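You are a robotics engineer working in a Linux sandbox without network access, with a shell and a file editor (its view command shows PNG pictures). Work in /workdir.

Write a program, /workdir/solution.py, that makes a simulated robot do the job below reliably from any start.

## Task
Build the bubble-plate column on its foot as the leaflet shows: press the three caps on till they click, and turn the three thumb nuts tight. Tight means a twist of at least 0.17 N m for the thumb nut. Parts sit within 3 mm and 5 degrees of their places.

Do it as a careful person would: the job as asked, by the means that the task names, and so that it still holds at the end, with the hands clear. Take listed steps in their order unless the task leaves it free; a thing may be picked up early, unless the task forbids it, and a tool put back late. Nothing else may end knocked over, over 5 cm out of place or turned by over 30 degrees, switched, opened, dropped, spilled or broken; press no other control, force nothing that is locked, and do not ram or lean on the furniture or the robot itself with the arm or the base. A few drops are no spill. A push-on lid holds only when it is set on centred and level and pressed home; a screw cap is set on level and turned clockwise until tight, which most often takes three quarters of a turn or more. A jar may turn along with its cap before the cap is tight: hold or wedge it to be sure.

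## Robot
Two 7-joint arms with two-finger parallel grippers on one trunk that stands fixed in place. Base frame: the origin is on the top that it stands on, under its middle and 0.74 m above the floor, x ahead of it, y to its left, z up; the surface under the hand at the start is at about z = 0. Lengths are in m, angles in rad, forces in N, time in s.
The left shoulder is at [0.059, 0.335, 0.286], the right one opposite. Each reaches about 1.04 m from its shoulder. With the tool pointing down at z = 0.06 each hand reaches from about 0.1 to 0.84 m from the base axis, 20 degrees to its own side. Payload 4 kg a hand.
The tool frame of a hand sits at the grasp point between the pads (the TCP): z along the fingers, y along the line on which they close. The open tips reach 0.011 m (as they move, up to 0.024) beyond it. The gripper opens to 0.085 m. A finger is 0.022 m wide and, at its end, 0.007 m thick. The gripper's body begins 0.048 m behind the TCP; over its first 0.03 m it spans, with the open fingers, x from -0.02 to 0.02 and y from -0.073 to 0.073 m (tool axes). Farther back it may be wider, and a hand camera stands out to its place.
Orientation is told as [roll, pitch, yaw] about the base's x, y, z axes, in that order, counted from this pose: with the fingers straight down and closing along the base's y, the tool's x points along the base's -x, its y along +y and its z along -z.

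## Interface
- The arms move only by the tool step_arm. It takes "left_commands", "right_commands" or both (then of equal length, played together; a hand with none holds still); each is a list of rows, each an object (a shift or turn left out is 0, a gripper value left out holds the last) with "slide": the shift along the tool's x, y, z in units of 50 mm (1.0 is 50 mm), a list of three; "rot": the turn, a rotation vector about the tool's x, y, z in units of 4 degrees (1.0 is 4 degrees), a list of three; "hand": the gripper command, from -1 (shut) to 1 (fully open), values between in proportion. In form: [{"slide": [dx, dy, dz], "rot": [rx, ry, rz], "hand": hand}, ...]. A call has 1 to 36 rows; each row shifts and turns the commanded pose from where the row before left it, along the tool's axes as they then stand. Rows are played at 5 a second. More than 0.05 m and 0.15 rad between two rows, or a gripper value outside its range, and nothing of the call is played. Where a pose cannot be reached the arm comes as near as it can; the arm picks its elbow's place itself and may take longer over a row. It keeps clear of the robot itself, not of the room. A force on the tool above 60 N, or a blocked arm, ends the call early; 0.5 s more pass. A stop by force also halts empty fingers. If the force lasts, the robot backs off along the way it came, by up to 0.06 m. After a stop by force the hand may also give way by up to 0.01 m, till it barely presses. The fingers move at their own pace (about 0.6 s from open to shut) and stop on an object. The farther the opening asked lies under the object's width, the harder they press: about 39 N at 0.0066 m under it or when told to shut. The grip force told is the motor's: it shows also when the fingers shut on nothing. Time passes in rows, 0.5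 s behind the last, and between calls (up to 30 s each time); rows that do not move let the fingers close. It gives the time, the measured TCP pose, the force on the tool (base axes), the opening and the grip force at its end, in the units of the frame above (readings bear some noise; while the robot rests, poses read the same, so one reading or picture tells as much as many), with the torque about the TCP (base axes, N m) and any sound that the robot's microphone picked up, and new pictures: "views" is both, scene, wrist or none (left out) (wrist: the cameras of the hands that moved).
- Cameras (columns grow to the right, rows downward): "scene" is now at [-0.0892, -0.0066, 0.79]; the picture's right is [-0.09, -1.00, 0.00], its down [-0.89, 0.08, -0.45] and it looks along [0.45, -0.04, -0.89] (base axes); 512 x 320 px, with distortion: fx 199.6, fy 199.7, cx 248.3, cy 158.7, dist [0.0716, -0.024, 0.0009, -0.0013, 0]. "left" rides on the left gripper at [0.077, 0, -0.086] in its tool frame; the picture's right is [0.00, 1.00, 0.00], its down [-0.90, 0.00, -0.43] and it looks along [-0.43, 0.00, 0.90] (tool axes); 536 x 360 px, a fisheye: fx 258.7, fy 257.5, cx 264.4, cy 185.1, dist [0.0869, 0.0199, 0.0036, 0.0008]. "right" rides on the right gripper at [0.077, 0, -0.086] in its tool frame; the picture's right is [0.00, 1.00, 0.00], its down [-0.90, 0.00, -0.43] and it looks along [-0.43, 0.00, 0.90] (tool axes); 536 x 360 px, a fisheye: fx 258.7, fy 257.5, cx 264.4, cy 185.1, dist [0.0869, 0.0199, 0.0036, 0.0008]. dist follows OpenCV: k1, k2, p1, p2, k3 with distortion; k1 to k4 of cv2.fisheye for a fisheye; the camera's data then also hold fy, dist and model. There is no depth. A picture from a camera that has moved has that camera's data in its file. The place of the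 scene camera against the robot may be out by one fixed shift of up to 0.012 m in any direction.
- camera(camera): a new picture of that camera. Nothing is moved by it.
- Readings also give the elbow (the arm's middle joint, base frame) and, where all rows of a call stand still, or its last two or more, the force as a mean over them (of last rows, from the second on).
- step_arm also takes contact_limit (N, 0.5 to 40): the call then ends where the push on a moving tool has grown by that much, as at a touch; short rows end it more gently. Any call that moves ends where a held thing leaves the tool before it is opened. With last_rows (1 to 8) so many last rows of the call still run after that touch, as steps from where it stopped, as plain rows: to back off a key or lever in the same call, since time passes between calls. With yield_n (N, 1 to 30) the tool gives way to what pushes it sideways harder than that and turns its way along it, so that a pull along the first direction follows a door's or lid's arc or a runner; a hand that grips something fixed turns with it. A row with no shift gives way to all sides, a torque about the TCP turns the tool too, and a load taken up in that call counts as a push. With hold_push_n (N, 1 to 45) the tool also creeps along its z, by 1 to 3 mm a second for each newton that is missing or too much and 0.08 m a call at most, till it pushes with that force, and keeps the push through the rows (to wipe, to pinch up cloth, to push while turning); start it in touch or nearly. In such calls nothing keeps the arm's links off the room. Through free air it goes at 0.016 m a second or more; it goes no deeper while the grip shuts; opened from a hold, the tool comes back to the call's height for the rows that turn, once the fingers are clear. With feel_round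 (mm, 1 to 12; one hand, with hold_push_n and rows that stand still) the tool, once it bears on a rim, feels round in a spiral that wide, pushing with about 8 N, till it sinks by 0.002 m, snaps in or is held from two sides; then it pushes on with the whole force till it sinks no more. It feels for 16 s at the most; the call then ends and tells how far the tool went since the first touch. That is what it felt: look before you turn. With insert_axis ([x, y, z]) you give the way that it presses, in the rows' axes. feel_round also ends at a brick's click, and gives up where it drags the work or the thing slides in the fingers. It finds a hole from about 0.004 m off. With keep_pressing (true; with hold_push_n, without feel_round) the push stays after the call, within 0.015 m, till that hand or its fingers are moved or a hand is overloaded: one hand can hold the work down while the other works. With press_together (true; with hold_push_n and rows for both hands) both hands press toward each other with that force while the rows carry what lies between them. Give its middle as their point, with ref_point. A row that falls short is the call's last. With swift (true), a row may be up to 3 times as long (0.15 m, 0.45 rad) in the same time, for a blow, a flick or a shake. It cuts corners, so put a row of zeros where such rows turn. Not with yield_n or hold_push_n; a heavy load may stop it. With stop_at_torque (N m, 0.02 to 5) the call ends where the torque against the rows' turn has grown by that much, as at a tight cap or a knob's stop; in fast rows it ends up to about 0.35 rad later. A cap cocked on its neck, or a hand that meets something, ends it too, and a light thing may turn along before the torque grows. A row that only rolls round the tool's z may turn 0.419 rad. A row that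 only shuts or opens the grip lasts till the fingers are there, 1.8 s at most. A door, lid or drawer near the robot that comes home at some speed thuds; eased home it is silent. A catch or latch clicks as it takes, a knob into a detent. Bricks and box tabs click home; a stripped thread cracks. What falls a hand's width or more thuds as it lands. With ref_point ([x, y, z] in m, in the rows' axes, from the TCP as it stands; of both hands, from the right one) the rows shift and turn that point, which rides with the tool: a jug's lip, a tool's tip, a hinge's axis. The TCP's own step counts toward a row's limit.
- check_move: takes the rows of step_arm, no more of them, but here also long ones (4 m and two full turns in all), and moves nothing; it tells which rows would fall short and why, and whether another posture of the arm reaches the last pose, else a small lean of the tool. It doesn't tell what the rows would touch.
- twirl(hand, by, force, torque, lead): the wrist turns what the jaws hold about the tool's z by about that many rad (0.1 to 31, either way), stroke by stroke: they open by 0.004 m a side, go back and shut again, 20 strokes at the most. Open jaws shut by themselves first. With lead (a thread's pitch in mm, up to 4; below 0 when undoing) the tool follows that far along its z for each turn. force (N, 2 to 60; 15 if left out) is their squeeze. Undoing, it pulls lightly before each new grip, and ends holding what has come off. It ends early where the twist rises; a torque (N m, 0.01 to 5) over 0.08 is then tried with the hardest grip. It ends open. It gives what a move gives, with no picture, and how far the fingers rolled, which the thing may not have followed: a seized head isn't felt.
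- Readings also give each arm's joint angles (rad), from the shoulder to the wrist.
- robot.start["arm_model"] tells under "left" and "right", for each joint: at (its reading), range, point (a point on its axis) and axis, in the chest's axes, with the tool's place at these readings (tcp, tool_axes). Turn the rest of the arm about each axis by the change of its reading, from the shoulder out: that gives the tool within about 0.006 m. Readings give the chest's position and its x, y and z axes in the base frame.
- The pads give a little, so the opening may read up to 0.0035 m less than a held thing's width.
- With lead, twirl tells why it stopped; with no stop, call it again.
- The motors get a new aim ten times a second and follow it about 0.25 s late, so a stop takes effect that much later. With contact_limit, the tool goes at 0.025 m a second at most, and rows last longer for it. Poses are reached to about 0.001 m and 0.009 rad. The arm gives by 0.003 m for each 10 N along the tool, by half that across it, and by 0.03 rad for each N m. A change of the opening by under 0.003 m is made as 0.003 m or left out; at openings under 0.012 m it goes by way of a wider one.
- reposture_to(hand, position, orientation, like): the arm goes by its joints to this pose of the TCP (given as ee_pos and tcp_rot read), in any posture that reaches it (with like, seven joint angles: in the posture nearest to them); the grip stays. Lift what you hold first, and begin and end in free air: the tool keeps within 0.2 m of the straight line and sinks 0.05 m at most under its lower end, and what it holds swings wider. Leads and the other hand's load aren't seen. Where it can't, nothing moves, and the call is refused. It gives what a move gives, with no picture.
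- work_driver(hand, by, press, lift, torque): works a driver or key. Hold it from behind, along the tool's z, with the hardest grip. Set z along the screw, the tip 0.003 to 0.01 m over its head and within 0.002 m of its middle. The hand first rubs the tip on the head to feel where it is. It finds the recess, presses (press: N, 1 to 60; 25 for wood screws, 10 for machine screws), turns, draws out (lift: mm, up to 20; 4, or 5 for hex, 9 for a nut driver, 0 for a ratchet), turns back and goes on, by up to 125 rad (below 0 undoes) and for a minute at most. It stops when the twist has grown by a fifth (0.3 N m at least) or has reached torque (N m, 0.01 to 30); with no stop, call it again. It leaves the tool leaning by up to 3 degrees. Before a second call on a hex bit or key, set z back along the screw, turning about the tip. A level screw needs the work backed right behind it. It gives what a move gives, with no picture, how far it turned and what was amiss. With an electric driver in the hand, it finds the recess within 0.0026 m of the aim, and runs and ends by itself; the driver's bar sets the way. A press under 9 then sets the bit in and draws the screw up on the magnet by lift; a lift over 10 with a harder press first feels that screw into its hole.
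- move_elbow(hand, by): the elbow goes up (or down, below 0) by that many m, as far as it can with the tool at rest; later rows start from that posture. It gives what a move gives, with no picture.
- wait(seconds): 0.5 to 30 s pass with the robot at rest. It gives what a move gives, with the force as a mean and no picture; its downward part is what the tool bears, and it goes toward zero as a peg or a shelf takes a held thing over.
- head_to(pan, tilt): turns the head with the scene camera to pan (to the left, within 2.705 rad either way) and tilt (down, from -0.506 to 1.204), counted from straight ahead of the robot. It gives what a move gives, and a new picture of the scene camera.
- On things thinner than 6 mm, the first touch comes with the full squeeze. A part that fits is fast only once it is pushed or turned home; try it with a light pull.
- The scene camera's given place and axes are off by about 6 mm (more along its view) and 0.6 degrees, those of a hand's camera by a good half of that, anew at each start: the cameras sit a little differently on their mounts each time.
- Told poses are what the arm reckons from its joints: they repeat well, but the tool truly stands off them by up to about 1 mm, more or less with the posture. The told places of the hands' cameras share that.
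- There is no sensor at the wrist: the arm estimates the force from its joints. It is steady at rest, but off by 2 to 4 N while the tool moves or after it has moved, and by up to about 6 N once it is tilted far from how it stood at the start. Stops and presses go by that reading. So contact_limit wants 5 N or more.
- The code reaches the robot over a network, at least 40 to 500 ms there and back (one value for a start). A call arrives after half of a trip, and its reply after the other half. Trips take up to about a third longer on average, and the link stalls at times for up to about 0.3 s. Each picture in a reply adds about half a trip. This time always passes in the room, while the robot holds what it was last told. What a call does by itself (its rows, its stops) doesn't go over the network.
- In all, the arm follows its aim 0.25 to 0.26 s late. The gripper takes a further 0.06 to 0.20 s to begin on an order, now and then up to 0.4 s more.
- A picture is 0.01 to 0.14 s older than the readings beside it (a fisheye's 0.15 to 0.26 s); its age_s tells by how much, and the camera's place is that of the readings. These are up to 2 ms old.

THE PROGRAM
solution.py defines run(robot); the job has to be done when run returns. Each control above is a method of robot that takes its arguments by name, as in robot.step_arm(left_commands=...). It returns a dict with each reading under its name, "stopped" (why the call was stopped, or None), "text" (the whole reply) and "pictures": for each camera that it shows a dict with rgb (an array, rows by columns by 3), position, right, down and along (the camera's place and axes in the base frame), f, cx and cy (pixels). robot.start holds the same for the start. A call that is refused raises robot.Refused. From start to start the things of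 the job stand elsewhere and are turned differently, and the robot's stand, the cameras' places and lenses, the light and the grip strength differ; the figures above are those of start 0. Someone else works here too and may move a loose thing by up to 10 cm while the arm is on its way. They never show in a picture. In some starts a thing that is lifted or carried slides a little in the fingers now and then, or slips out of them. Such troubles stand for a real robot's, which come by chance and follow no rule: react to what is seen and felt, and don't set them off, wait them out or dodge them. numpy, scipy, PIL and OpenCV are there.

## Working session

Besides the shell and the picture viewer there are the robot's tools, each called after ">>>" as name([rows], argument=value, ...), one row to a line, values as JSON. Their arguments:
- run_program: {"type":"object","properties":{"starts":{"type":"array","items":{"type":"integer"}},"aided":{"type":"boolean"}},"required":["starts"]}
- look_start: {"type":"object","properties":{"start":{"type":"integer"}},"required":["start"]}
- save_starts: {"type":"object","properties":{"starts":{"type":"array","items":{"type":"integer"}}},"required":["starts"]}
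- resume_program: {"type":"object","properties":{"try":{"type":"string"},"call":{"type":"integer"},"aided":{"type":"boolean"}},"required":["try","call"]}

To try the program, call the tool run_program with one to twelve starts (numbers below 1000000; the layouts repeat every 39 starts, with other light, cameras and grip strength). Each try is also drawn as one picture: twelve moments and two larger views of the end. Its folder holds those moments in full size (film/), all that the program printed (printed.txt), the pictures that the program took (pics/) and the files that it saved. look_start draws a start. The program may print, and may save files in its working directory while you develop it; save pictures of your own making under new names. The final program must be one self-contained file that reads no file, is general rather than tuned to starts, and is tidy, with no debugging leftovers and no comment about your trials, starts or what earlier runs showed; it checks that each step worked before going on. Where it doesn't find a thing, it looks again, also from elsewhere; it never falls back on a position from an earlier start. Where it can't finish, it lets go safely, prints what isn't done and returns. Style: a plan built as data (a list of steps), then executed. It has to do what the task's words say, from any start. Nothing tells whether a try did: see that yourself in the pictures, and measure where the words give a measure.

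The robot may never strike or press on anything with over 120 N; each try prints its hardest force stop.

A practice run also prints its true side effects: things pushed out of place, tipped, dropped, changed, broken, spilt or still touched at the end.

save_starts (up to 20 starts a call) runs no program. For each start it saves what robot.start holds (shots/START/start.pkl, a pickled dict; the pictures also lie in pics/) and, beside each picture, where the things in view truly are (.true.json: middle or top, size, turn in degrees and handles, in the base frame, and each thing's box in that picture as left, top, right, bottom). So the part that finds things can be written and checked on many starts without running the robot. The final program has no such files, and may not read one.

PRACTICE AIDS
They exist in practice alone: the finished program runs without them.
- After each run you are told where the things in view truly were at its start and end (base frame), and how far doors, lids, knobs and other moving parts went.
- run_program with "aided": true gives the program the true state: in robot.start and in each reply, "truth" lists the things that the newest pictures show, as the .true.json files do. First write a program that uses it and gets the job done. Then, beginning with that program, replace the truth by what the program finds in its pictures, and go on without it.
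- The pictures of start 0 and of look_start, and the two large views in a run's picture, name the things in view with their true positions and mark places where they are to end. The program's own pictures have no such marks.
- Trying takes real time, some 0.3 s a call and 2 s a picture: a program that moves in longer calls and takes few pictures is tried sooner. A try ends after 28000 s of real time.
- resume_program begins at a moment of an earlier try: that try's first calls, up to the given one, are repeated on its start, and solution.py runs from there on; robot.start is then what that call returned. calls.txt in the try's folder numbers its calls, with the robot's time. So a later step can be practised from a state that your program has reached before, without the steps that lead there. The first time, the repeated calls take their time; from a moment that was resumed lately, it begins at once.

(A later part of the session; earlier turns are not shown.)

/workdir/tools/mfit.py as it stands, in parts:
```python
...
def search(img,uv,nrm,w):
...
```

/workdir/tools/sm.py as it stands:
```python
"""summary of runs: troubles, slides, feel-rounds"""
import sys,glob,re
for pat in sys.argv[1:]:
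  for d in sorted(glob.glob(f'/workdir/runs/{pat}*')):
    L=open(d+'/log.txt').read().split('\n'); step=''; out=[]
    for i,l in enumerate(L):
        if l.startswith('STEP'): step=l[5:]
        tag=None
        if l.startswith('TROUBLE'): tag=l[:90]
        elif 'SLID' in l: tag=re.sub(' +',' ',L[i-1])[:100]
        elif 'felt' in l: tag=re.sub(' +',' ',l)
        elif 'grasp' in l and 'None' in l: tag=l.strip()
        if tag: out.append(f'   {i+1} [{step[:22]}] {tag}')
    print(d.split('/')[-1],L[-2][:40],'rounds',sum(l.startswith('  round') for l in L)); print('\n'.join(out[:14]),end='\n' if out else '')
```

```bash
cd /workdir; python3 tools/sm.py 050 | grep -v "grasp .* None" | cut -c1-200 | head -70; grep -n -B25 "TROUBLE the fingers did not close on the plate" runs/050_start77/log.txt | cut -c1-220
```

```text
050_start70 END 20 20 158 rounds 4
   813 [set nut 2 on its rod] TROUBLE the nut is no longer in its place
050_start74 END 20 20 359 rounds 2
   818 [stand the glass on the] TROUBLE the glass is no longer in its place
050_start75 END 20 20 186 rounds 4
   286 [set cap 1 on its riser] TROUBLE the left arm was stopped in row 10 (left hand): the held thing left the tool; the 
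   474 [set cap 2 on its riser] TROUBLE the cap is no longer in its place
050_start76 END 20 20 141 rounds 4
   274 [set cap 1 on its riser]  load [-0.1 0. -1.2] [ 0.3 0. -0. ] 0.72 0.34 0.41 0.82 TRUE-EST [0.1 0.3 1.8] yaw -144.0 tilt 1
   525 [lay the gasket on the ] TROUBLE the gasket is no longer in its place
   686 [set nut 1 on its rod] TROUBLE the left arm was stopped in row 8 (left hand): the held thing left the tool; the c
050_start77 END 20 20 167 rounds 2
   135 [slide the plate down t] TROUBLE the fingers did not close on the plate
   185 [slide the plate down t]  load [0.2 0.3 1.6] [ 0.4 -5.9 1. ] 0.71 0.27 0.42 0.72 TRUE-EST [ 0.3 0.1 -1.5] yaw 149.0 tilt 5
   601 [stand the glass on the]  load [-0.2 0. 3.4] [-0.1 -0.2 -0. ] 0.6 0.42 0.57 0.59 TRUE-EST [-0.5 0.6 -4.7] yaw 42.0 tilt 0
   891 [set nut 2 on its rod]  load [0. 0. 5.7] [ 0. -0. -0.] 0.92 0.29 0.67 0.68 TRUE-EST [-0.2 -0. -5.3] yaw 154.0 tilt 0
110-      [214] step_arm r=1 p [192.1  86.5 110.5] yaw -0.4 tilt 0.1 F [0.0, 1.5, 1.4] w 0.0852 q [ 1.1  0.6 -0.3  1.8  0.2  0.8  1.7]  
111-      [216] step_arm r=1 p [189.7  85.6 109.2] yaw 0.1 tilt 0.0 F [1.3, -0.1, 1.8] w 0.0852 q [ 1.1  0.6 -0.3  1.8  0.2  0.8  1.7]  
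112-      picture v030 right
113-      [224] step_arm r=28 p [155.8  86.3 109.2] yaw -120.1 tilt 0.2 F [-0.1, -0.1, 1.9] w 0.0852 q [ 1.6  0.5  0.3  1.9 -0.2  0.8 -0.1]  
114-      picture v031 right
115-      [230] step_arm r=20 p [163.3  91.2 108.7] yaw 149.9 tilt 0.3 F [-2.0, -0.1, 3.1] w 0.0852 q [ 1.8  0.6  0.7  1.9 -0.5  0.9 -1.3]  
116-      [231] move_elbow hand=right by=0.25 p [163.4  91.1 109.1] yaw 150.0 tilt 0.2 F [-1.5, -0.1, 3.4] w 0.0852 q [ 1.6  0.6  0.5  1.8 -0.3  0.8 -1.5]  
117-      picture v032 right
118-  again plate [177.5  90.5   4.9] yaw 74.8 tilt 4.5 0.76
119-  grasp plate ('right', 0.17, 0.0604, '[-5.1  8.9 31.6] yaw 120.0 tilt 0.0', 'tool', '[165.1  87.8  35.6] yaw -165.2 tilt 4.5')
120-      [236] step_arm r=10 p [164.8  89.6 105.5] yaw -165.2 tilt 4.6 F [0.6, -1.6, 1.9] w 0.0604 q [ 1.6  0.5  0.3  1.9 -0.1  0.7 -1. ]  
121-      picture v033 right
122-    track plate [-0.2 -0.1 -0. ] 0.75 0.75
123-     -> [177.4  90.4   4.9] yaw -165.2 tilt 4.4 TRUE-EST [ 0.3 -0.4 -0.1] yaw -135.0 tilt 4
124-      [241] step_arm r=14 contact_limit=8 p [164.3  89.2  55.6] yaw -165.5 tilt 4.1 F [0.0, -0.7, 3.9] w 0.06 q [ 1.6  0.6  0.3  1.9 -0.1  0.6 -1. ]  
125-      crept [ 0.7 -1.   0.8] [ 0.15  0.43 -0.29]
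126-      picture v034 right
127-    track plate [ 0.3 -0.5 -0. ] 0.21 0.21
128-     -> [177.4  90.4   4.9] yaw -165.1 tilt 4.4 TRUE-EST [-49.7  28.6  -5.1] yaw -143.0 tilt 0
129-      [246] step_arm r=14 contact_limit=8 p [164.7  88.6  38.2] yaw -164.9 tilt 4.5 F [-0.2, -0.5, 8.4] w 0.0608 q [ 1.5  0.7  0.2  1.9 -0.2  0.5 -1. ]  
130-      crept [ 0.2  0.1 -2.7] [-0.31  0.01  0.2 ]
131-      picture v035 right
132-    track plate [-0.6  0.2 -0.3] 0.21 0.2
133-     -> [177.4  90.5   4.9] yaw -165.1 tilt 4.4 TRUE-EST [-49.7  28.5  -5.1] yaw -143.0 tilt 0
134-      [249] step_arm r=1 p [165.3  87.   35.2] yaw -164.9 tilt 4.7 F [-0.3, 0.9, 0.5] w 0.0 q [ 1.5  0.7  0.2  1.9 -0.2  0.5 -1. ]  
135:TROUBLE the fingers did not close on the plate
```

```bash
cd /workdir; grep -n "SURE\b.*=\|LIKELY.*=" src/*.py | head -5; cat > /tmp/tr.py <<'EOF'
import glob,re,collections,numpy as np
D=collections.defaultdict(list)
for f in sorted(glob.glob('/workdir/runs/0[345]*_start*/log.txt')):
    if int(f.split('/')[-2][:3])<34: continue
    L=open(f).read().split('\n'); stage=0; prev=None
    for i,l in enumerate(L):
        if l.startswith('  grasp') or 'STEP' in l: stage=0
        m=re.match(r'\s+track (\w+) \[(.*?)\] ([\d.-]+) ([\d.-]+)',l)
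        if m:
            sh=m[1]; d=np.array(m[2].split(),float); s=float(m[3]); c=float(m[4])
            n=L[i+1]; t=re.search(r'TRUE-EST \[(.*?)\]',n)
            if 'TROUBLE' in n: kind='lost'
            elif t: kind='ok' if np.hypot(*np.array(t[1].split(),float)[:2])<4 else 'FOOLED'
            else: kind='?'
            D[sh,kind].append((c,stage,f.split('/')[-2],i,prev if stage else None,round(float(np.hypot(*d[:2])),1))); stage+=1; prev=c
for k in sorted(D):
    v=sorted(D[k],key=lambda x:x[0])
    print(k,len(v),[(x[0],x[1],x[4],x[5]) for x in (v[:8] if k[1]=='ok' else v[-10:])], v[0][2] if k[1]=='ok' else v[-1][2])
EOF
python3 /tmp/tr.py
```

```text
src/e_find.py:5:SURE, LIKELY = 0.42, 0.25
('cap', 'lost') 3 [(0.06, 1, 0.92, 0.4), (0.07, 1, 0.87, 0.1), (0.08, 1, 0.87, 1.1)] 045_start70
('cap', 'ok') 564 [(0.34, 2, 0.48, 0.4), (0.36, 1, 0.55, 0.7), (0.42, 1, 0.52, 0.3), (0.44, 0, None, 1.1), (0.46, 2, 0.42, 0.4), (0.48, 1, 0.44, 0.6), (0.51, 0, None, 0.8), (0.52, 0, None, 0.5)] 036_start1
('flange', 'lost') 1 [(0.05, 1, 0.77, 0.5)] 040_start45
('flange', 'ok') 130 [(0.72, 1, 0.76, 0.3), (0.73, 1, 0.77, 0.2), (0.74, 1, 0.75, 0.1), (0.74, 0, None, 0.5), (0.75, 0, None, 0.4), (0.75, 0, None, 0.6), (0.75, 1, 0.76, 0.1), (0.75, 0, None, 0.1)] 039_start42
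('gasket', 'lost') 5 [(0.03, 1, 0.93, 0.4), (0.04, 1, 0.87, 0.1), (0.05, 1, 0.92, 0.4), (0.06, 1, 0.91, 0.3), (0.06, 1, 0.9, 0.4)] 041_start67
('gasket', 'ok') 158 [(0.77, 2, 0.81, 0.1), (0.78, 2, 0.8, 0.2), (0.8, 1, 0.9, 0.2), (0.81, 1, 0.9, 0.3), (0.82, 1, 0.88, 0.1), (0.82, 2, 0.87, 0.3), (0.83, 2, 0.82, 0.3), (0.83, 2, 0.85, 0.2)] 038_start9
('glass', 'lost') 1 [(0.05, 0, None, 0.8)] 050_start74
('glass', 'ok') 135 [(0.42, 1, 0.44, 0.5), (0.42, 2, 0.42, 0.8), (0.44, 0, None, 0.9), (0.44, 2, 0.49, 0.3), (0.45, 2, 0.48, 0.4), (0.48, 1, 0.5, 0.2), (0.48, 0, None, 0.8), (0.49, 2, 0.54, 0.9)] 045_start58
('nut', 'lost') 3 [(0.07, 1, 0.71, 0.9), (0.08, 1, 0.67, 0.7), (0.08, 1, 0.84, 0.4)] 050_start70
('nut', 'ok') 540 [(0.24, 1, 0.25, 0.1), (0.25, 1, 0.35, 0.1), (0.25, 0, None, 0.2), (0.25, 0, None, 0.2), (0.25, 0, None, 0.8), (0.26, 0, None, 0.9), (0.26, 2, 0.24, 0.2), (0.26, 1, 0.68, 0.1)] 045_start73
('pipe', 'FOOLED') 3 [(0.39, 2, 0.4, 0.4), (0.4, 1, 0.46, 0.2), (0.46, 0, None, 1.3)] 037_start2
('pipe', 'ok') 183 [(0.41, 0, None, 1.0), (0.42, 0, None, 0.3), (0.44, 0, None, 0.7), (0.45, 2, 0.52, 0.1), (0.45, 0, None, 0.4), (0.46, 0, None, 0.2), (0.48, 0, None, 2.1), (0.48, 0, None, 0.1)] 039_start45
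('plate', 'FOOLED') 3 [(0.19, 1, 0.8, 1.4), (0.2, 2, 0.21, 0.6), (0.21, 1, 0.75, 0.6)] 050_start77
('plate', 'lost') 1 [(0.17, 2, 0.19, 0.4)] 038_start5
('plate', 'ok') 155 [(0.64, 2, 0.7, 0.2), (0.65, 2, 0.66, 0.2), (0.66, 1, 0.73, 0.2), (0.66, 2, 0.72, 0.0), (0.67, 2, 0.77, 0.2), (0.67, 2, 0.74, 0.1), (0.67, 2, 0.71, 0.1), (0.67, 2, 0.7, 0.3)] 034_start9
```

```bash
cd /workdir; cat src/c_view.py src/d_shapes.py
```

```text
# ---------------------------------------------------------------- pictures

class View:
    """A picture with its camera. A hand's picture also knows the tool's pose and the fingers' opening."""

    def __init__(self, picture, arm=None, tool=None, width=None):
        self.lens, self.arm, self.tool, self.width = picture, arm, tool, width
        self.rgb = picture["rgb"].astype(np.float32)
        self.size = np.array(self.rgb.shape[1::-1])

    def camera(self, fix=None):
        if self.arm is None:
            return pose(self.lens["position"], np.array([self.lens[axis] for axis in ("right", "down", "along")]).T)
        fix = self.arm.camera_fix if fix is None else fix
        return self.tool @ CAMERA_MOUNT @ pose(fix[:3], rot(fix[3:6]))

    @property
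    def eye(self):
        return self.camera()[:3, 3]

    def project(self, points, fix=None):
        lens, k = self.lens, self.lens["dist"]
        local = apply(inverse(self.camera(fix)), points)
        across = np.hypot(local[..., 0], local[..., 1]) + 1e-12
        angle = np.arctan2(across, local[..., 2])
        if lens["model"] == "fisheye":
            radius = angle * np.polyval([k[3], k[2], k[1], k[0], 1], angle ** 2)
        else:
            slope = np.tan(np.minimum(angle, 1.05))
            radius = slope * np.polyval([k[1], k[0], 1], slope ** 2)
        focal, centre = np.array([lens["f"], lens["fy"]]), np.array([lens["cx"], lens["cy"]])
        if self.arm is not None:
            fix = self.arm.camera_fix if fix is None else fix
            focal, centre = focal * (1 + fix[6]), centre + fix[7:9]
        return local[..., :2] * (radius / across)[..., None] * focal + centre

    def within(self, pixels):
        return ((pixels > 2) & (pixels < self.size - 3)).all(-1)

    def shows(self, points, pixels):
        """Which of the points are in the picture and not behind the hand."""
        seen = self.within(pixels)
        back = inverse(self.tool)
        eye = apply(back, self.eye)
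        low = seen & (pixels[..., 1] > 175)
        fingers = grown(hand_boxes(round(self.width, 3))[:-5], 0.8 * MM)
        seen[low] = ~behind_boxes(eye, apply(back, points[low]) - eye, fingers)
        return seen

    @cached_property
    def tensor(self):
        smooth = cv2.GaussianBlur(self.rgb, (0, 0), 0.7)
        dx, dy = (cv2.Sobel(smooth, cv2.CV_32F, *order, scale=0.125) for order in ((1, 0), (0, 1)))
        return (dx * dx).sum(2), (dx * dy).sum(2), (dy * dy).sum(2)

    @cached_property
    def noise(self):
        """The steepness that the picture's grain alone makes."""
        xx, _, yy = self.tensor
        return 2.0 * np.sqrt(np.percentile(xx + yy, 40))

    @cached_property
    def grain(self):
        """For each pixel, the direction across its edge at the double angle; short where there is no edge."""
        xx, xy, yy = self.tensor
        return np.dstack([xx - yy, 2 * xy]) / (cv2.dilate(xx + yy, np.ones((3, 3))) + self.noise ** 2)[..., None]

    @cached_property
    def tint(self):
        """For each pixel, how much warmer and how much greener than the blue mat it is. Shade hardly changes this."""
        logs = np.log(cv2.GaussianBlur(self.rgb, (0, 0), 0.8) + 6)
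        warm = logs[..., 0] - logs[..., 2]
        tint = np.dstack([warm, logs[..., 1] - logs[..., 0] + 0.6 * warm])
        lit = tint[self.rgb.sum(2) > 120]
        mat = np.median(lit[lit[:, 0] <= np.percentile(lit[:, 0], 15)], axis=0)
        for _ in range(4):
            mat = np.median(lit[np.linalg.norm(lit - mat, axis=1) < 0.1], axis=0)
        return tint - mat


def sample(image, pixels, order=cv2.INTER_LINEAR):
    """The image's values at a grid of pixels."""
    return cv2.remap(image, pixels.astype(np.float32), None, order, borderMode=cv2.BORDER_REPLICATE)


def ground(low, high, pitch, z=0.0):
    """A level grid of points, indexed by row (y) and column (x)."""
    x, y = np.meshgrid(*(np.arange(a, b, pitch) for a, b in zip(low[:2], high[:2])))
    return np.dstack([x, y, np.full_like(x, z)])


@dataclass
class Table:
    """The mat. Its frame lies in the middle of the edge along the wall, with x pointing into the wall."""
    frame: np.ndarray
    depth: float
    length: float

    def to_wall(self, points):
        return -apply(inverse(self.frame), points)[..., 0]

    def margin(self, points):
        """How far the points lie inside the mat's edges."""
        x, y, _ = np.moveaxis(apply(inverse(self.frame), points), -1, 0)
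        return np.minimum(np.minimum(-x, x + self.depth), self.length / 2 - np.abs(y))


def find_table(view):
    """The mat is the large blue area; the wall is the wood beyond one of its long edges."""
    points = ground((-1.0, -1.3), (1.6, 1.3), 0.01)
    pixels = view.project(points)
    seen, warm = view.within(pixels), sample(view.tint, pixels)[..., 0]
    blue = ndimage.binary_opening(seen & (warm < 0.16) & (sample(view.rgb, pixels).sum(2) > 120), iterations=3)
    labels, count = ndimage.label(blue)
    areas = np.bincount(labels.ravel())[1:]
    if count == 0 or areas.max() < 2000:
        return None
    mat = np.isin(labels, 1 + np.flatnonzero(areas > 0.1 * areas.max()))
    centre, (length, depth), angle = cv2.minAreaRect(points[mat][:, :2].astype(np.float32))
    if length < depth:
        length, depth, angle = depth, length, angle + 90

    def warmth(table):
        beyond = seen & (table.to_wall(points) < -0.03) & (table.margin(points) > -0.25)
        return np.median(warm[beyond]) if beyond.any() else 0.0

    return max((Table(pose([*centre, 0]) @ spin((angle + side) * DEG) @ pose([depth / 2, 0, 0]), depth, length)
                for side in (90, -90)), key=warmth)


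# ---------------------------------------------------------------- the things

class Shape:
    """A thing's form in millimetres, standing on z = 0.

    tubes: (x, y, inner radius, outer radius, bottom, top);
    rims: (x, y, radius, height, 1 if it shows only from above, -1 if only from below, else 0);
    panels: (middle, half of one side, half of the other). It looks the same again after a turn by the period.
    """

    def __init__(self, name, colour, tubes=(), rims=(), panels=(), period=0.0, pitch=3 * MM):
        self.name, self.colour, self.period = name, colour, period
        self.tubes = np.reshape(tubes, (-1, 6)) * MM
        self.rims = np.reshape(rims, (-1, 5)) * MM
        self.panels = np.reshape(panels, (-1, 3, 3)) * MM
        self.skin = self.surface(pitch)
        self.height = self.skin[:, 2].max()
        self.radius = np.hypot(*self.skin[:, :2].T).max()
        self.middle = np.array([0, 0, self.height / 2])

    def surface(self, pitch):
        def span(low, high):
            return np.linspace(low, high, int(np.ceil((high - low) / pitch)) + 1)

        points = []
        for x, y, inner, outer, bottom, top in self.tubes:
            rings = [(outer, z) for z in span(bottom, top)] + [(r, top) for r in span(inner, outer)[:-1]]
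            points += [circle([x, y, z], r, pitch)[0] for r, z in rings]
        for middle, u, v in self.panels:
            a, b = np.meshgrid(*(span(-length, length) / length for length in np.linalg.norm([u, v], axis=1)))
            points.append(middle + a.reshape(-1, 1) * u + b.reshape(-1, 1) * v)
        return np.vstack(points)

    def edges(self, eye, pitch):
        """Points and directions of the lines that an eye at this place can expect to see."""
        curves = [circle([x, y, z], radius, pitch) for x, y, radius, z, face in self.rims if face * (eye[2] - z) >= 0]
        for x, y, _, outer, bottom, top in self.tubes:
            distance = np.hypot(eye[0] - x, eye[1] - y)
            if top - bottom > 8 * MM and distance > 1.5 * outer:
                for side in (1, -1):
                    foot = polar(outer, np.arctan2(eye[1] - y, eye[0] - x) + side * np.arccos(outer / distance))
                    curves.append(segment(foot + [x, y, bottom], foot + [x, y, top], pitch))
        for middle, u, v in self.panels:
            if np.cross(u, v) @ (eye - middle) > 0:
                for a, b in ((u, v), (-u, v), (v, u), (-v, u)):
                    curves.append(segment(middle + a - b, middle + a + b, pitch))
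        curves.append((np.zeros((0, 3)), np.zeros((0, 3))))
        return np.vstack([curve[0] for curve in curves]), np.vstack([curve[1] for curve in curves])

    def hides(self, points, eye):
        """Which of the points lie behind this form."""
        hidden = np.zeros(len(points), bool)
        rays, skin = eye - points + 1e-9, 0.2 * MM
        for x, y, inner, outer, bottom, top in self.tubes if self.colour != "clear" else ():
            a, b = (bottom + skin - points[:, 2]) / rays[:, 2], (top - skin - points[:, 2]) / rays[:, 2]
            enter, leave = np.maximum(np.minimum(a, b), 0), np.minimum(np.maximum(a, b), 1)
            start, way = points[:, :2] - [x, y], rays[:, :2]
            nearest = np.minimum(np.maximum(-(start * way).sum(1) / (way * way).sum(1), enter), leave)
            radii = [np.hypot(*(start + share[:, None] * way).T) for share in (nearest, enter, leave)]
            hidden |= (enter < leave) & (radii[0] < outer - skin) & (np.maximum(*radii[1:]) > inner + skin)
        for middle, u, v in self.panels:
            normal = unit(np.cross(u, v))
            share = (middle - points) @ normal / (rays @ normal)
            met = points + share[:, None] * rays - middle
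            hidden |= (share > 0.003) & (share < 1) & (np.abs(met @ u) < u @ u) & (np.abs(met @ v) < v @ v)
        return hidden


def circle(centre, radius, pitch):
    angles = np.linspace(0, TURN, max(10, int(TURN * radius / pitch)), endpoint=False)
    cos, sin, zero = np.cos(angles), np.sin(angles), 0 * angles
    return centre + radius * np.c_[cos, sin, zero], np.c_[-sin, cos, zero]


def segment(start, end, pitch):
    shares = np.linspace(0, 1, max(3, int(np.linalg.norm(end - start) / pitch)) + 2)[1:-1, None]
    return start + shares * (end - start), np.tile(unit(end - start), (len(shares), 1))


def thrice(radius, first, *rest):
    return [(*polar(radius, first + i * TURN / 3)[:2], *rest) for i in range(3)]


def centred(*rows):
    return [(0, 0, *row) for row in rows]


ROD_CIRCLE, RISER_CIRCLE = 54.0, 20.5
RING_RIMS = centred((33.75, 48, 1), (62.6, 48, 1))
RING = Shape("ring", "steel", centred((33.75, 62.6, 41.5, 48)), RING_RIMS)
FOOT = Shape("foot", "steel",
             centred((33.75, 62.6, 41.5, 48), (33.75, 38, 8, 41.5)) + thrice(ROD_CIRCLE, 0, 0, 2.9, 48, 135),
             RING_RIMS, [[(0, 0, 8), (69.5, 0, 0), (0, 69.5, 0)]], TURN)
PLATE = Shape("plate", "copper",
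              centred((6.7, 63, 0, 2.5), (31.8, 33.3, 2.5, 7.5)) + thrice(RISER_CIRCLE, 60 * DEG, 3.5, 4.3, 2.5, 18.5),
              centred((63, 2.5, 1), (6.7, 2.5, 1), (31.8, 7.5, 1), (63, 0, -1), (6.7, 0, -1))
              + thrice(ROD_CIRCLE, 0, 3.7, 2.5, 1) + thrice(ROD_CIRCLE, 0, 3.7, 0, -1)
              + thrice(RISER_CIRCLE, 60 * DEG, 3.5, 18.5, 1), period=TURN / 3)
PIPE = Shape("pipe", "copper", centred((5.3, 6.2, 0, 48), (6.2, 8.5, 18, 21)),
             centred((5.3, 48, 1), (6.2, 48, 0), (8.5, 21, 1), (8.5, 18, -1), (6.2, 0, 0), (5.3, 0, -1)))
CAP = Shape("cap", "copper", centred((0, 9.6, 0, 18), (0, 8.2, 18, 21)),
            centred((8.5, 21.2, 0), (9.6, 0, 0), (8.8, -0.7, -1), (7.2, -0.7, -1), (5.6, -0.7, -1)))
GLASS = Shape("glass", "clear", centred((34, 37.5, 0, 70)),
              centred((34, 70, 1), (37.5, 70, 0), (37.5, 0, 0), (34, 0, -1)))
GASKET = Shape("gasket", "red", centred((30.2, 40, 7, 10), (30.2, 33, 0, 7)),
               centred((40, 10, 1), (30.2, 10, 1), (30.2, 0, 0), (40, 7, -1), (33, 0, -1)))
FLANGE = Shape("flange", "brass", centred((16, 63, 0, 4), (16, 17.5, 4, 36)),
               centred((63, 4, 1), (16, 36, 1), (17.5, 36, 0), (63, 0, -1), (16, 0, -1))
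               + thrice(ROD_CIRCLE, 0, 3.6, 4, 1) + thrice(ROD_CIRCLE, 0, 3.6, 0, -1), period=TURN / 3)
NUT = Shape("nut", "brass", centred((2.8, 11.7, 6, 16), (2.8, 6, 0, 6)),
            centred((11.65, 16, 1), (2.75, 16, 1), (11.7, 6, 0), (6, 0, 0), (2.8, 0, -1)))
PARTS = {PLATE: 1, FLANGE: 1, GASKET: 1, GLASS: 1, NUT: 3, CAP: 3, PIPE: 1}
LEAFLET = Shape("leaflet", "paper", panels=[[(0, 0, 132), (96, 0, 132), (0, 210, 0)]], period=TURN, pitch=8 * MM)
TRUNK = Shape("trunk", "steel", [(0, 0, 0, 50, 0, 85), (-5, 0, 19, 19, 85, 760), (60, 330, 0, 60, 0, 330),
                                 (60, -330, 0, 60, 0, 330)],
              panels=[[(-22, 0, z), (98, 0, 0), (0, 27, 0)] for z in (85, 98, 111)], pitch=8 * MM)


@dataclass(eq=False)
class Thing:
    shape: Shape
    pose: np.ndarray
    support: float = 0.0

    @property
    def middle(self):
        return apply(self.pose, self.shape.middle)

    @property
    def skin(self):
        return apply(self.pose, self.shape.skin)

    def hides(self, points, eye):
        back = inverse(self.pose)
        return self.shape.hides(apply(back, points), apply(back, eye))


# ---------------------------------------------------------------- fitting forms to pictures

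def outline(thing, view, others=(), spacing=2.0):
    """The thing's edges that the view shows: points in the thing's own axes, their pixels and their normals there."""
    eye = view.eye
    pitch = spacing * np.linalg.norm(eye - thing.middle) / view.lens["f"]
    local, tangents = thing.shape.edges(apply(inverse(thing.pose), eye), pitch)
    points = apply(thing.pose, local)
    pixels = view.project(points)
    seen = view.shows(points, pixels)
    for screen in (thing, *others):
        seen[seen] = ~screen.hides(points[seen], eye)
    along = unit(view.project(apply(thing.pose, local[seen] + 1e-5 * tangents[seen])) - pixels[seen])
    return local[seen], pixels[seen], along[:, ::-1] * [1, -1]


def scan(thing, views, shifts, others=()):
    """How well the pictures' edges agree with the thing's, for each of these shifts of it."""
    total, count = np.zeros(len(shifts)), 0
    for view in views:
        local, _, normals = outline(thing, view, others, 3.0)
        if len(local) > 3:
            local, normals = local[::len(local) // 80 + 1], normals[::len(local) // 80 + 1]
            doubled = np.c_[normals[:, 0] ** 2 - normals[:, 1] ** 2, 2 * normals.prod(1)]
            total += (sample(view.grain, view.project(apply(thing.pose, local) + shifts[:, None])) * doubled).sum((1, 2))
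            count += len(local)
    return total / max(count, 1)


def nearest_edges(view, pixels, normals, reach):
    """How far along its normal each pixel is from the best edge within reach, and whether there is one."""
    steps = np.arange(-reach - 2, reach + 2.1, 0.25)
    line = pixels[:, None] + normals[:, None] * steps[:, None]
    aside = (normals[:, ::-1] * [0.8, -0.8])[:, None]
    profile = sum(sample(view.rgb, line + side * aside, cv2.INTER_CUBIC) for side in (-1, 0, 1)) / 3
    slope = 4 * np.linalg.norm(ndimage.gaussian_filter1d(profile, 2.4, axis=1, order=1), axis=2)
    before, at, after = slope[:, :-2], slope[:, 1:-1], slope[:, 2:]
    steps = steps[1:-1]
    merit = (at > before) & (at >= after) & (np.abs(steps) <= reach) & (at > view.noise)
    merit = merit * np.sqrt(at) * np.exp(-0.7 * (steps / reach) ** 2)
    best = np.arange(len(pixels)), merit.argmax(1)
    bend = np.minimum(before[best] - 2 * at[best] + after[best], -1e-6)
    return steps[best[1]] + np.clip(0.125 * (before[best] - after[best]) / bend, -0.2, 0.2), merit[best] > 0


def refine(thing, views, leeway, others=(), reaches=(4, 2.5, 1.5, 1.5), axes=None, arm=None):
    """Moves a thing till its edges lie on the pictures', within a leeway of three shifts and three turns.

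    With an arm, that arm's camera is calibrated too. The result's support is the share of its edges that were found.
    """
    frame = pose(thing.middle, axes)
    leeway = np.r_[leeway, CAMERA_LEEWAY if arm else []]
    free = np.flatnonzero(leeway)
    state = np.r_[np.zeros(6), arm.camera_fix if arm else []]

    def placed(x):
        return frame @ pose(x[:3], rot(x[3:6])) @ inverse(frame) @ thing.pose

    def misses(x):
        return np.concatenate([((view.project(apply(placed(x), local), x[6:] if arm else None) - found) * normals).sum(1)
                               for view, local, found, normals in matches])

    for reach in reaches:
        matches, expected = [], 0
        for view in views:
            local, pixels, normals = outline(Thing(thing.shape, placed(state)), view, others)
            if len(local):
                offsets, found = nearest_edges(view, pixels, normals, reach)
                matches.append((view, local[found], (pixels + normals * offsets[:, None])[found], normals[found]))
                expected += len(local)
        if sum(len(match[1]) for match in matches) < 8:
            return Thing(thing.shape, thing.pose)
        miss = misses(state)
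        slopes = np.array([misses(state + 1e-6 * np.eye(len(state))[i]) - miss for i in free]).T / 1e-6
        step, prior = np.zeros(len(free)), leeway[free] ** -2.0
        for scale in reach * np.array([0.5, 0.4, 0.3, 0.25, 0.25, 0.25]):
            weights = EDGE_WEIGHT / (1 + ((miss + slopes @ step) / scale) ** 2)
            step = -np.linalg.solve(slopes.T @ (slopes * weights[:, None]) + np.diag(prior),
                                    slopes.T @ (weights * miss) + prior * state[free])
        state[free] += step
        if arm:
            arm.camera_fix = state[6:].copy()
    return Thing(thing.shape, placed(state), np.exp(-(misses(state) / 0.7) ** 2).sum() / expected)


CAMERA_LEEWAY = [4 * MM] * 3 + [0.6 * DEG] * 3 + [0.01, 2.0, 2.0]
EDGE_WEIGHT = 1.0
```

```bash
cd /workdir; cat src/e_find.py; cat tools/build.py
```

```text
# ---------------------------------------------------------------- finding things

SURE, LIKELY = 0.42, 0.25
BEYOND_DOUBT = {CAP: 0.48, NUT: 0.48, GLASS: 0.3}
GLARE = 250
LEVELS = (0.0, 6 * MM, 18 * MM)
TILTS = {PIPE: [94 * DEG], CAP: [90 * DEG], NUT: [90 * DEG, 46 * DEG], GLASS: [90 * DEG]}
GREEN_TO_WARM = {"copper": 0.065, "brass": 0.245, "red": -0.15}
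RESTING = np.array([20 * MM, 20 * MM, 0.7 * MM, 0.5 * DEG, 0.5 * DEG, 0])
LEANING = np.array([20 * MM, 20 * MM, 10 * MM, 10 * DEG, 10 * DEG, 0])
TURNING = np.array([0, 0, 0, 0, 0, 10 * DEG])


def likeness(tint, colour):
    """From 0 to 1, how well these tints go with that material."""
    warm, green = tint[..., 0], tint[..., 1]
    if colour == "clear":
        return np.clip((green - 0.1 * warm) / 0.02, 0, 1) * np.clip((0.35 - warm) / 0.1, 0, 1)
    ratio = green / np.maximum(warm, 0.1)
    return np.clip((warm - 0.15) / 0.25, 0, 1) / (1 + ((ratio - GREEN_TO_WARM[colour]) / 0.09) ** 4)


class Chart:
    """A part of the mat from above: the mean tint that the views show on a level just over it."""
    PITCH, COARSE, LEVEL = 2 * MM, 4, 12 * MM

    def __init__(self, views, table, low, high, screens=()):
        nodes = ground(low, high, self.PITCH * self.COARSE, self.LEVEL)
        self.points = self.spread(nodes)
        total, count = np.zeros(self.points.shape[:2] + (2,), np.float32), 0
        self.least = np.full(self.points.shape[:2], np.inf, np.float32)
        for view in views:
            pixels = view.project(nodes)
            seen = view.shows(nodes, pixels)
            for screen in screens:
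                seen[seen] = ~screen.hides(nodes[seen], view.eye)
            seen, tint = self.spread(seen) > 0.99, sample(view.tint, self.spread(pixels))
            total, count = total + tint * seen[..., None], count + seen
            self.least = np.where(seen, np.minimum(self.least, tint[..., 0]), self.least)
        self.known = (count >= 2) & (table.margin(self.points) > 0.035)
        self.tint = (total / np.maximum(count, 1)[..., None] * self.known[..., None]).astype(np.float32)
        self.solid = self.known & (self.least > 0.1) & (self.tint[..., 0] > 0.22)
        self.open = self.known.copy()

    def spread(self, coarse):
        return cv2.resize(coarse.astype(np.float32), None, fx=self.COARSE, fy=self.COARSE)

    def cells(self, points):
        """The row and the column of each point, and whether it is on the chart."""
        cells = np.round((points - self.points[2, 2])[:, 1::-1] / self.PITCH).astype(int) + 2
        return cells, ((cells >= 0) & (cells < self.known.shape)).all(1)

    def knows(self, points):
        cells, on = self.cells(points)
        on[on] = self.known[tuple(cells[on].T)]
        return on

    def footprint(self, points, margin):
        cells, on = self.cells(points)
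        empty = np.ones(self.known.shape, np.uint8)
        empty[tuple(cells[on].T)] = 0
        return cv2.distanceTransform(empty, cv2.DIST_L2, 5) * self.PITCH <= margin

    def explain(self, thing, margin=6 * MM):
        self.open &= ~self.footprint(np.vstack([thing.skin, thing.middle]), margin)

    def stencil(self, feature, inside, outside):
        kernel = (inside / inside.sum() - outside / outside.sum()).astype(np.float32)
        return cv2.filter2D(feature.astype(np.float32), -1, kernel, borderType=cv2.BORDER_CONSTANT)

    def offsets(self, reach):
        steps = np.arange(-int(reach / self.PITCH), int(reach / self.PITCH) + 1) * self.PITCH
        return np.meshgrid(steps, steps)

    def seeds(self, shape, count):
        """The places that look most like a round patch of this shape's colour and size."""
        outer = shape.rims[:, 2].max()
        radius = np.hypot(*self.offsets(outer + 0.016))
        inside = (radius < outer) & (radius > (0.7 * outer if shape is GASKET else -1))
        response = self.stencil(likeness(self.tint, shape.colour) * self.open, inside, radius > outer + 0.008)
        peaks = (response == ndimage.maximum_filter(response, int(outer / self.PITCH))) & (response > 0.12) & self.known
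        return self.points[peaks][np.argsort(-response[peaks])[:count]] * [1, 1, 0]

    def blobs(self, depth=1.5 * PITCH):
        """The places of each patch that is not mat and that no known thing explains, from this deep within it."""
        solid = self.solid & self.open
        solid = solid if depth < 0.02 else ndimage.binary_fill_holes(solid)
        deep = cv2.distanceTransform(solid.astype(np.uint8), cv2.DIST_L2, 5) * self.PITCH >= depth
        labels, count = ndimage.label(ndimage.binary_dilation(deep))
        blobs = [self.points[labels == label] * [1, 1, 0] for label in range(1, count + 1)]
        return [blob for blob in blobs if len(blob) >= 7]


def find_leaflet(chart, table):
    """The leaflet stands by the wall: its lower edge is the one long straight border of the mat there."""
    x, y = chart.offsets(0.24)
    near_wall, best = table.to_wall(chart.points) < 0.36, (0.3, None)
    for yaw in yaw_of(table.frame) + np.arange(-30, 31, 1.5) * DEG:
        back, aside = x * np.cos(yaw) + y * np.sin(yaw), np.abs(y * np.cos(yaw) - x * np.sin(yaw))
        inside = (back > 0) & (back < 0.03) & (aside < 0.207)
        response = chart.stencil(chart.solid, inside, (back > -0.025) & (back < 0.03) & (aside < 0.235) & ~inside)
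        cell = np.unravel_index((response * near_wall).argmax(), response.shape)
        if response[cell] > best[0]:
            best = response[cell], Thing(LEAFLET, pose(chart.points[cell] * [1, 1, 0]) @ spin(yaw) @ pose([0.092, 0, 0]))
    return best[1]


def best_views(views, point, count=6, others=()):
    def shows(view):
        return view.shows(point[None], view.project(point[None]))[0] and not any(
            thing.hides(point[None], view.eye)[0] for thing in others)

    return sorted(filter(shows, views), key=lambda view: ((view.eye - point) ** 2).sum() / abs(view.eye - point)[2])[:count]


def disc(radius, pitch):
    shifts = ground((-radius, -radius), (radius + 1e-6, radius + 1e-6), pitch).reshape(-1, 3)
    return shifts[np.hypot(*shifts[:, :2].T) <= radius]


def slid(thing, views, shifts, others=()):
    """The thing after the best of these shifts, with that shift's score as its support."""
    scores = scan(thing, views, shifts, others)
    return Thing(thing.shape, shifted(thing.pose, shifts[scores.argmax()]), scores.max())


def turned(thing, views, others=()):
    """The thing after the turn about its own axis that suits the views best."""
    poses = [thing.pose @ spin(angle) for angle in np.arange(0, thing.shape.period, 2.5 * DEG)]
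    return Thing(thing.shape, max(poses, key=lambda T: scan(Thing(thing.shape, T), views, np.zeros((1, 3)), others)[0]))


def credit(thing, views, others=()):
    """The thing's support, marked down where the views show another colour on it."""
    points = apply(thing.pose, 0.9 * thing.shape.skin[::len(thing.shape.skin) // 150 + 1] + 0.1 * thing.shape.middle)
    tints = []
    for view in views:
        pixels = view.project(points)
        seen = view.shows(points, pixels) & (sample(view.rgb, pixels[None])[0].max(1) < GLARE)
        for other in others:
            seen[seen] = ~other.hides(points[seen], view.eye)
        tints.append(sample(view.tint, pixels[None])[0][seen])
    tints = np.vstack([np.zeros((0, 2)), *tints])
    return thing.support * (0.3 + 0.7 * (likeness(np.median(tints, axis=0), thing.shape.colour) if len(tints) else 0.5))


def resting(shape, spot, level=0.0, tilt=0.0, yaw=0.0):
    """A shape that rests on this level with its middle over the spot, its top tilted toward the yaw."""
    rotation = spin(yaw) @ pose(rotation=rot([0, tilt, 0]))
    skin = apply(rotation, shape.skin)
    return Thing(shape, shifted(rotation, [*(spot - apply(rotation, shape.middle))[:2], level - skin[:, 2].min()]))


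def at_other_levels(thing):
    """A small upright part as it would stand on the mat, in the plate's rest or on that rest's rim."""
    small = thing.shape.radius < 0.02 and tilt_of(thing.pose) < 10 * DEG
    rises = [level - thing.pose[2, 3] for level in LEVELS if small]
    return [Thing(thing.shape, shifted(thing.pose, rise * UP)) for rise in rises if abs(rise) > 3 * MM]


def fitted(guesses, views, shifts, others):
    """The best of these guesses after sliding, turning and refining them."""
    found = []
    for thing in sorted((slid(guess, views, shifts, others) for guess in guesses), key=lambda thing: -thing.support)[:3]:
        leeway = leeway_of(thing)
        thing = refine(thing, views, leeway, others, (5, 3, 2, 1.5) if thing.shape.radius > 0.02 else (2, 1.5, 1.5))
        found.append(thing)
    thing = max(found, key=lambda thing: thing.support)
    if thing.shape.period:
        thing = refine(turned(thing, views[:3], others), views, leeway_of(thing) + TURNING, others, (2.5, 1.5))
    return Thing(thing.shape, thing.pose, credit(thing, views, others))


def leeway_of(thing):
    if thing.shape.radius > 0.05:
        return LEANING
    return RESTING if abs(thing.pose[2, 2]) > 0.98 else RESTING * [1, 1, 3, 10, 10, 1] + TURNING


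def around(spot, things):
    return [thing for thing in things if apart(thing.pose, spot) < thing.shape.radius + 0.11 and thing.shape is not TRUNK]


def find_foot(chart, views):
    """Places where the foot's ring may be, the likeliest first."""
    found = []
    for blob in chart.blobs(0.046):
        spot = blob.mean(0)
        rings = [slid(Thing(RING, pose(spot)), [view], blob - spot) for view in best_views(views, spot + 0.048 * UP, 3)]
        found += [Thing(RING, ring.pose, ring.support + np.mean([other.support * (apart(other.pose, ring.pose) < 0.012)
                                                                 for other in rings])) for ring in rings]
    found.sort(key=lambda ring: -ring.support)
    note("    foot", *(f"{np.round(t.pose[:2, 3] / MM)} {t.support:.2f}" for t in found[:5]))  #D
    return [ring for i, ring in enumerate(found) if all(apart(ring.pose, better.pose) > 0.03 for better in found[:i])]


def calibrate(arm, foot, views, leeway):
    """Fits the arm's camera and the foot together; the views are from all round, which tells the two apart."""
    equations = [[[1 / leeway, 0, 0, 0, 0], [0, 1 / leeway, 0, 0, 0], [0, 0, 250, 0, 0], [0, 0, 0, 250, 0]]]
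    for view in views:
        ring = slid(Thing(RING, foot.pose), [view], disc(0.018, MM))
        seen_off = np.c_[np.eye(2), -view.camera()[:2, :2], (ring.pose - foot.pose)[:2, 3]]
        equations.append(seen_off * 500 * (ring.support > 0.3))
    equations = np.vstack(equations)
    shift = np.linalg.lstsq(equations[:, :4], equations[:, 4])[0]
    arm.camera_fix = arm.camera_fix + np.r_[shift[2:], np.zeros(7)]
    foot = Thing(foot.shape, shifted(foot.pose, [*shift[:2], 0]))
    leeway = np.array([leeway, leeway, 0, 0, 0, 2 * DEG])
    if foot.shape is RING:
        foot = refine(foot, views, leeway, reaches=(6, 4, 2.5), arm=arm)
        foot = turned(Thing(FOOT, foot.pose), views[:3])
    return refine(foot, views, leeway, reaches=(4, 2.5, 1.5, 1.5), arm=arm)


def find_large(shape, chart, views, things):
    found = []
    for seed in chart.seeds(shape, 3):
        others = around(seed, things)
        guesses = [resting(shape, seed, level) for level in ((0, 0.009, 0.018) if shape is PLATE else (0,))]
        if shape is PLATE:
            guesses += [Thing(shape, pose(seed + 0.016 * UP, rot(polar(13 * DEG, k * TURN / 8)))) for k in range(8)]
        found.append(fitted(guesses, best_views(views, seed + shape.height * UP, 6, others), disc(0.018, 1.5 * MM), others))
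        note("    large", shape.name, tell(found[-1].pose), round(found[-1].support, 2))  #D
        if found[-1].support < SURE and shape in TILTS:
            found += find_small([shape], seed + disc(0.03, 3 * MM), views, things, any_way_up=True)
        if max(thing.support for thing in found) > SURE:
            break
    return found


def find_lying(shape, tilt, spot, level, views, shifts, others):
    """A part that has toppled, its two ends told apart by a closer try each way."""
    def best(spot, yaws, shifts):
        return fitted([resting(shape, spot, level, tilt, yaw) for yaw in yaws], views, shifts, others)

    rough = best(spot, np.arange(0, TURN, 10 * DEG), shifts)
    yaw = np.arctan2(rough.pose[1, 2], rough.pose[0, 2])
    return max((best(rough.middle, end + np.array([-5, 0, 5]) * DEG, disc(5 * MM, MM)) for end in (yaw, yaw + np.pi)),
               key=lambda thing: thing.support)


def find_small(shapes, blob, views, things, levels=(0.0,), any_way_up=False):
    """Each of these shapes as it would best fit into the blob."""
    spot = blob.mean(0)
    others = around(spot, things)
    near = best_views(views, spot + (max(levels) + 0.025) * UP, 6, others)
    shifts = (blob[:, None] - spot + [[0, 0, 0], [MM, MM, 0]]).reshape(-1, 3)
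    found = [fitted([resting(shape, spot, level) for level in levels], near, shifts, others) for shape in shapes]
    for shape in shapes if any_way_up else ():
        if shape is not GLASS:
            found.append(fitted([resting(shape, spot, levels[0], np.pi)], near, shifts, others))
        found += [find_lying(shape, tilt, spot, levels[0], near[:4], shifts[::2], others) for tilt in TILTS[shape]]
    note("    blob", np.round(spot[:2] / MM), len(blob), *(f"{t.shape.name}/{tilt_of(t.pose) / DEG:.0f}/{t.pose[2, 3] / MM:.0f} {t.support:.2f}" for t in found))  #D
    return found
import sys,glob,os
def source(debug=True,extra=(),skip=()):
    s=''
    for f in sorted(glob.glob('/workdir/src/*.py')):
        if os.path.basename(f)[0] in skip: continue
        s+=open(f).read()
    for f in extra: s+='\n\n'+open(f).read()
    if not debug:
        s='\n'.join(l for l in s.split('\n') if not l.rstrip().endswith('#D')).rstrip()+'\n'
    return s
if __name__=='__main__':
    a=sys.argv[1:]
    open('/workdir/solution.py','w').write(source('--final' not in a,[x for x in a if x.endswith('.py')]))
```

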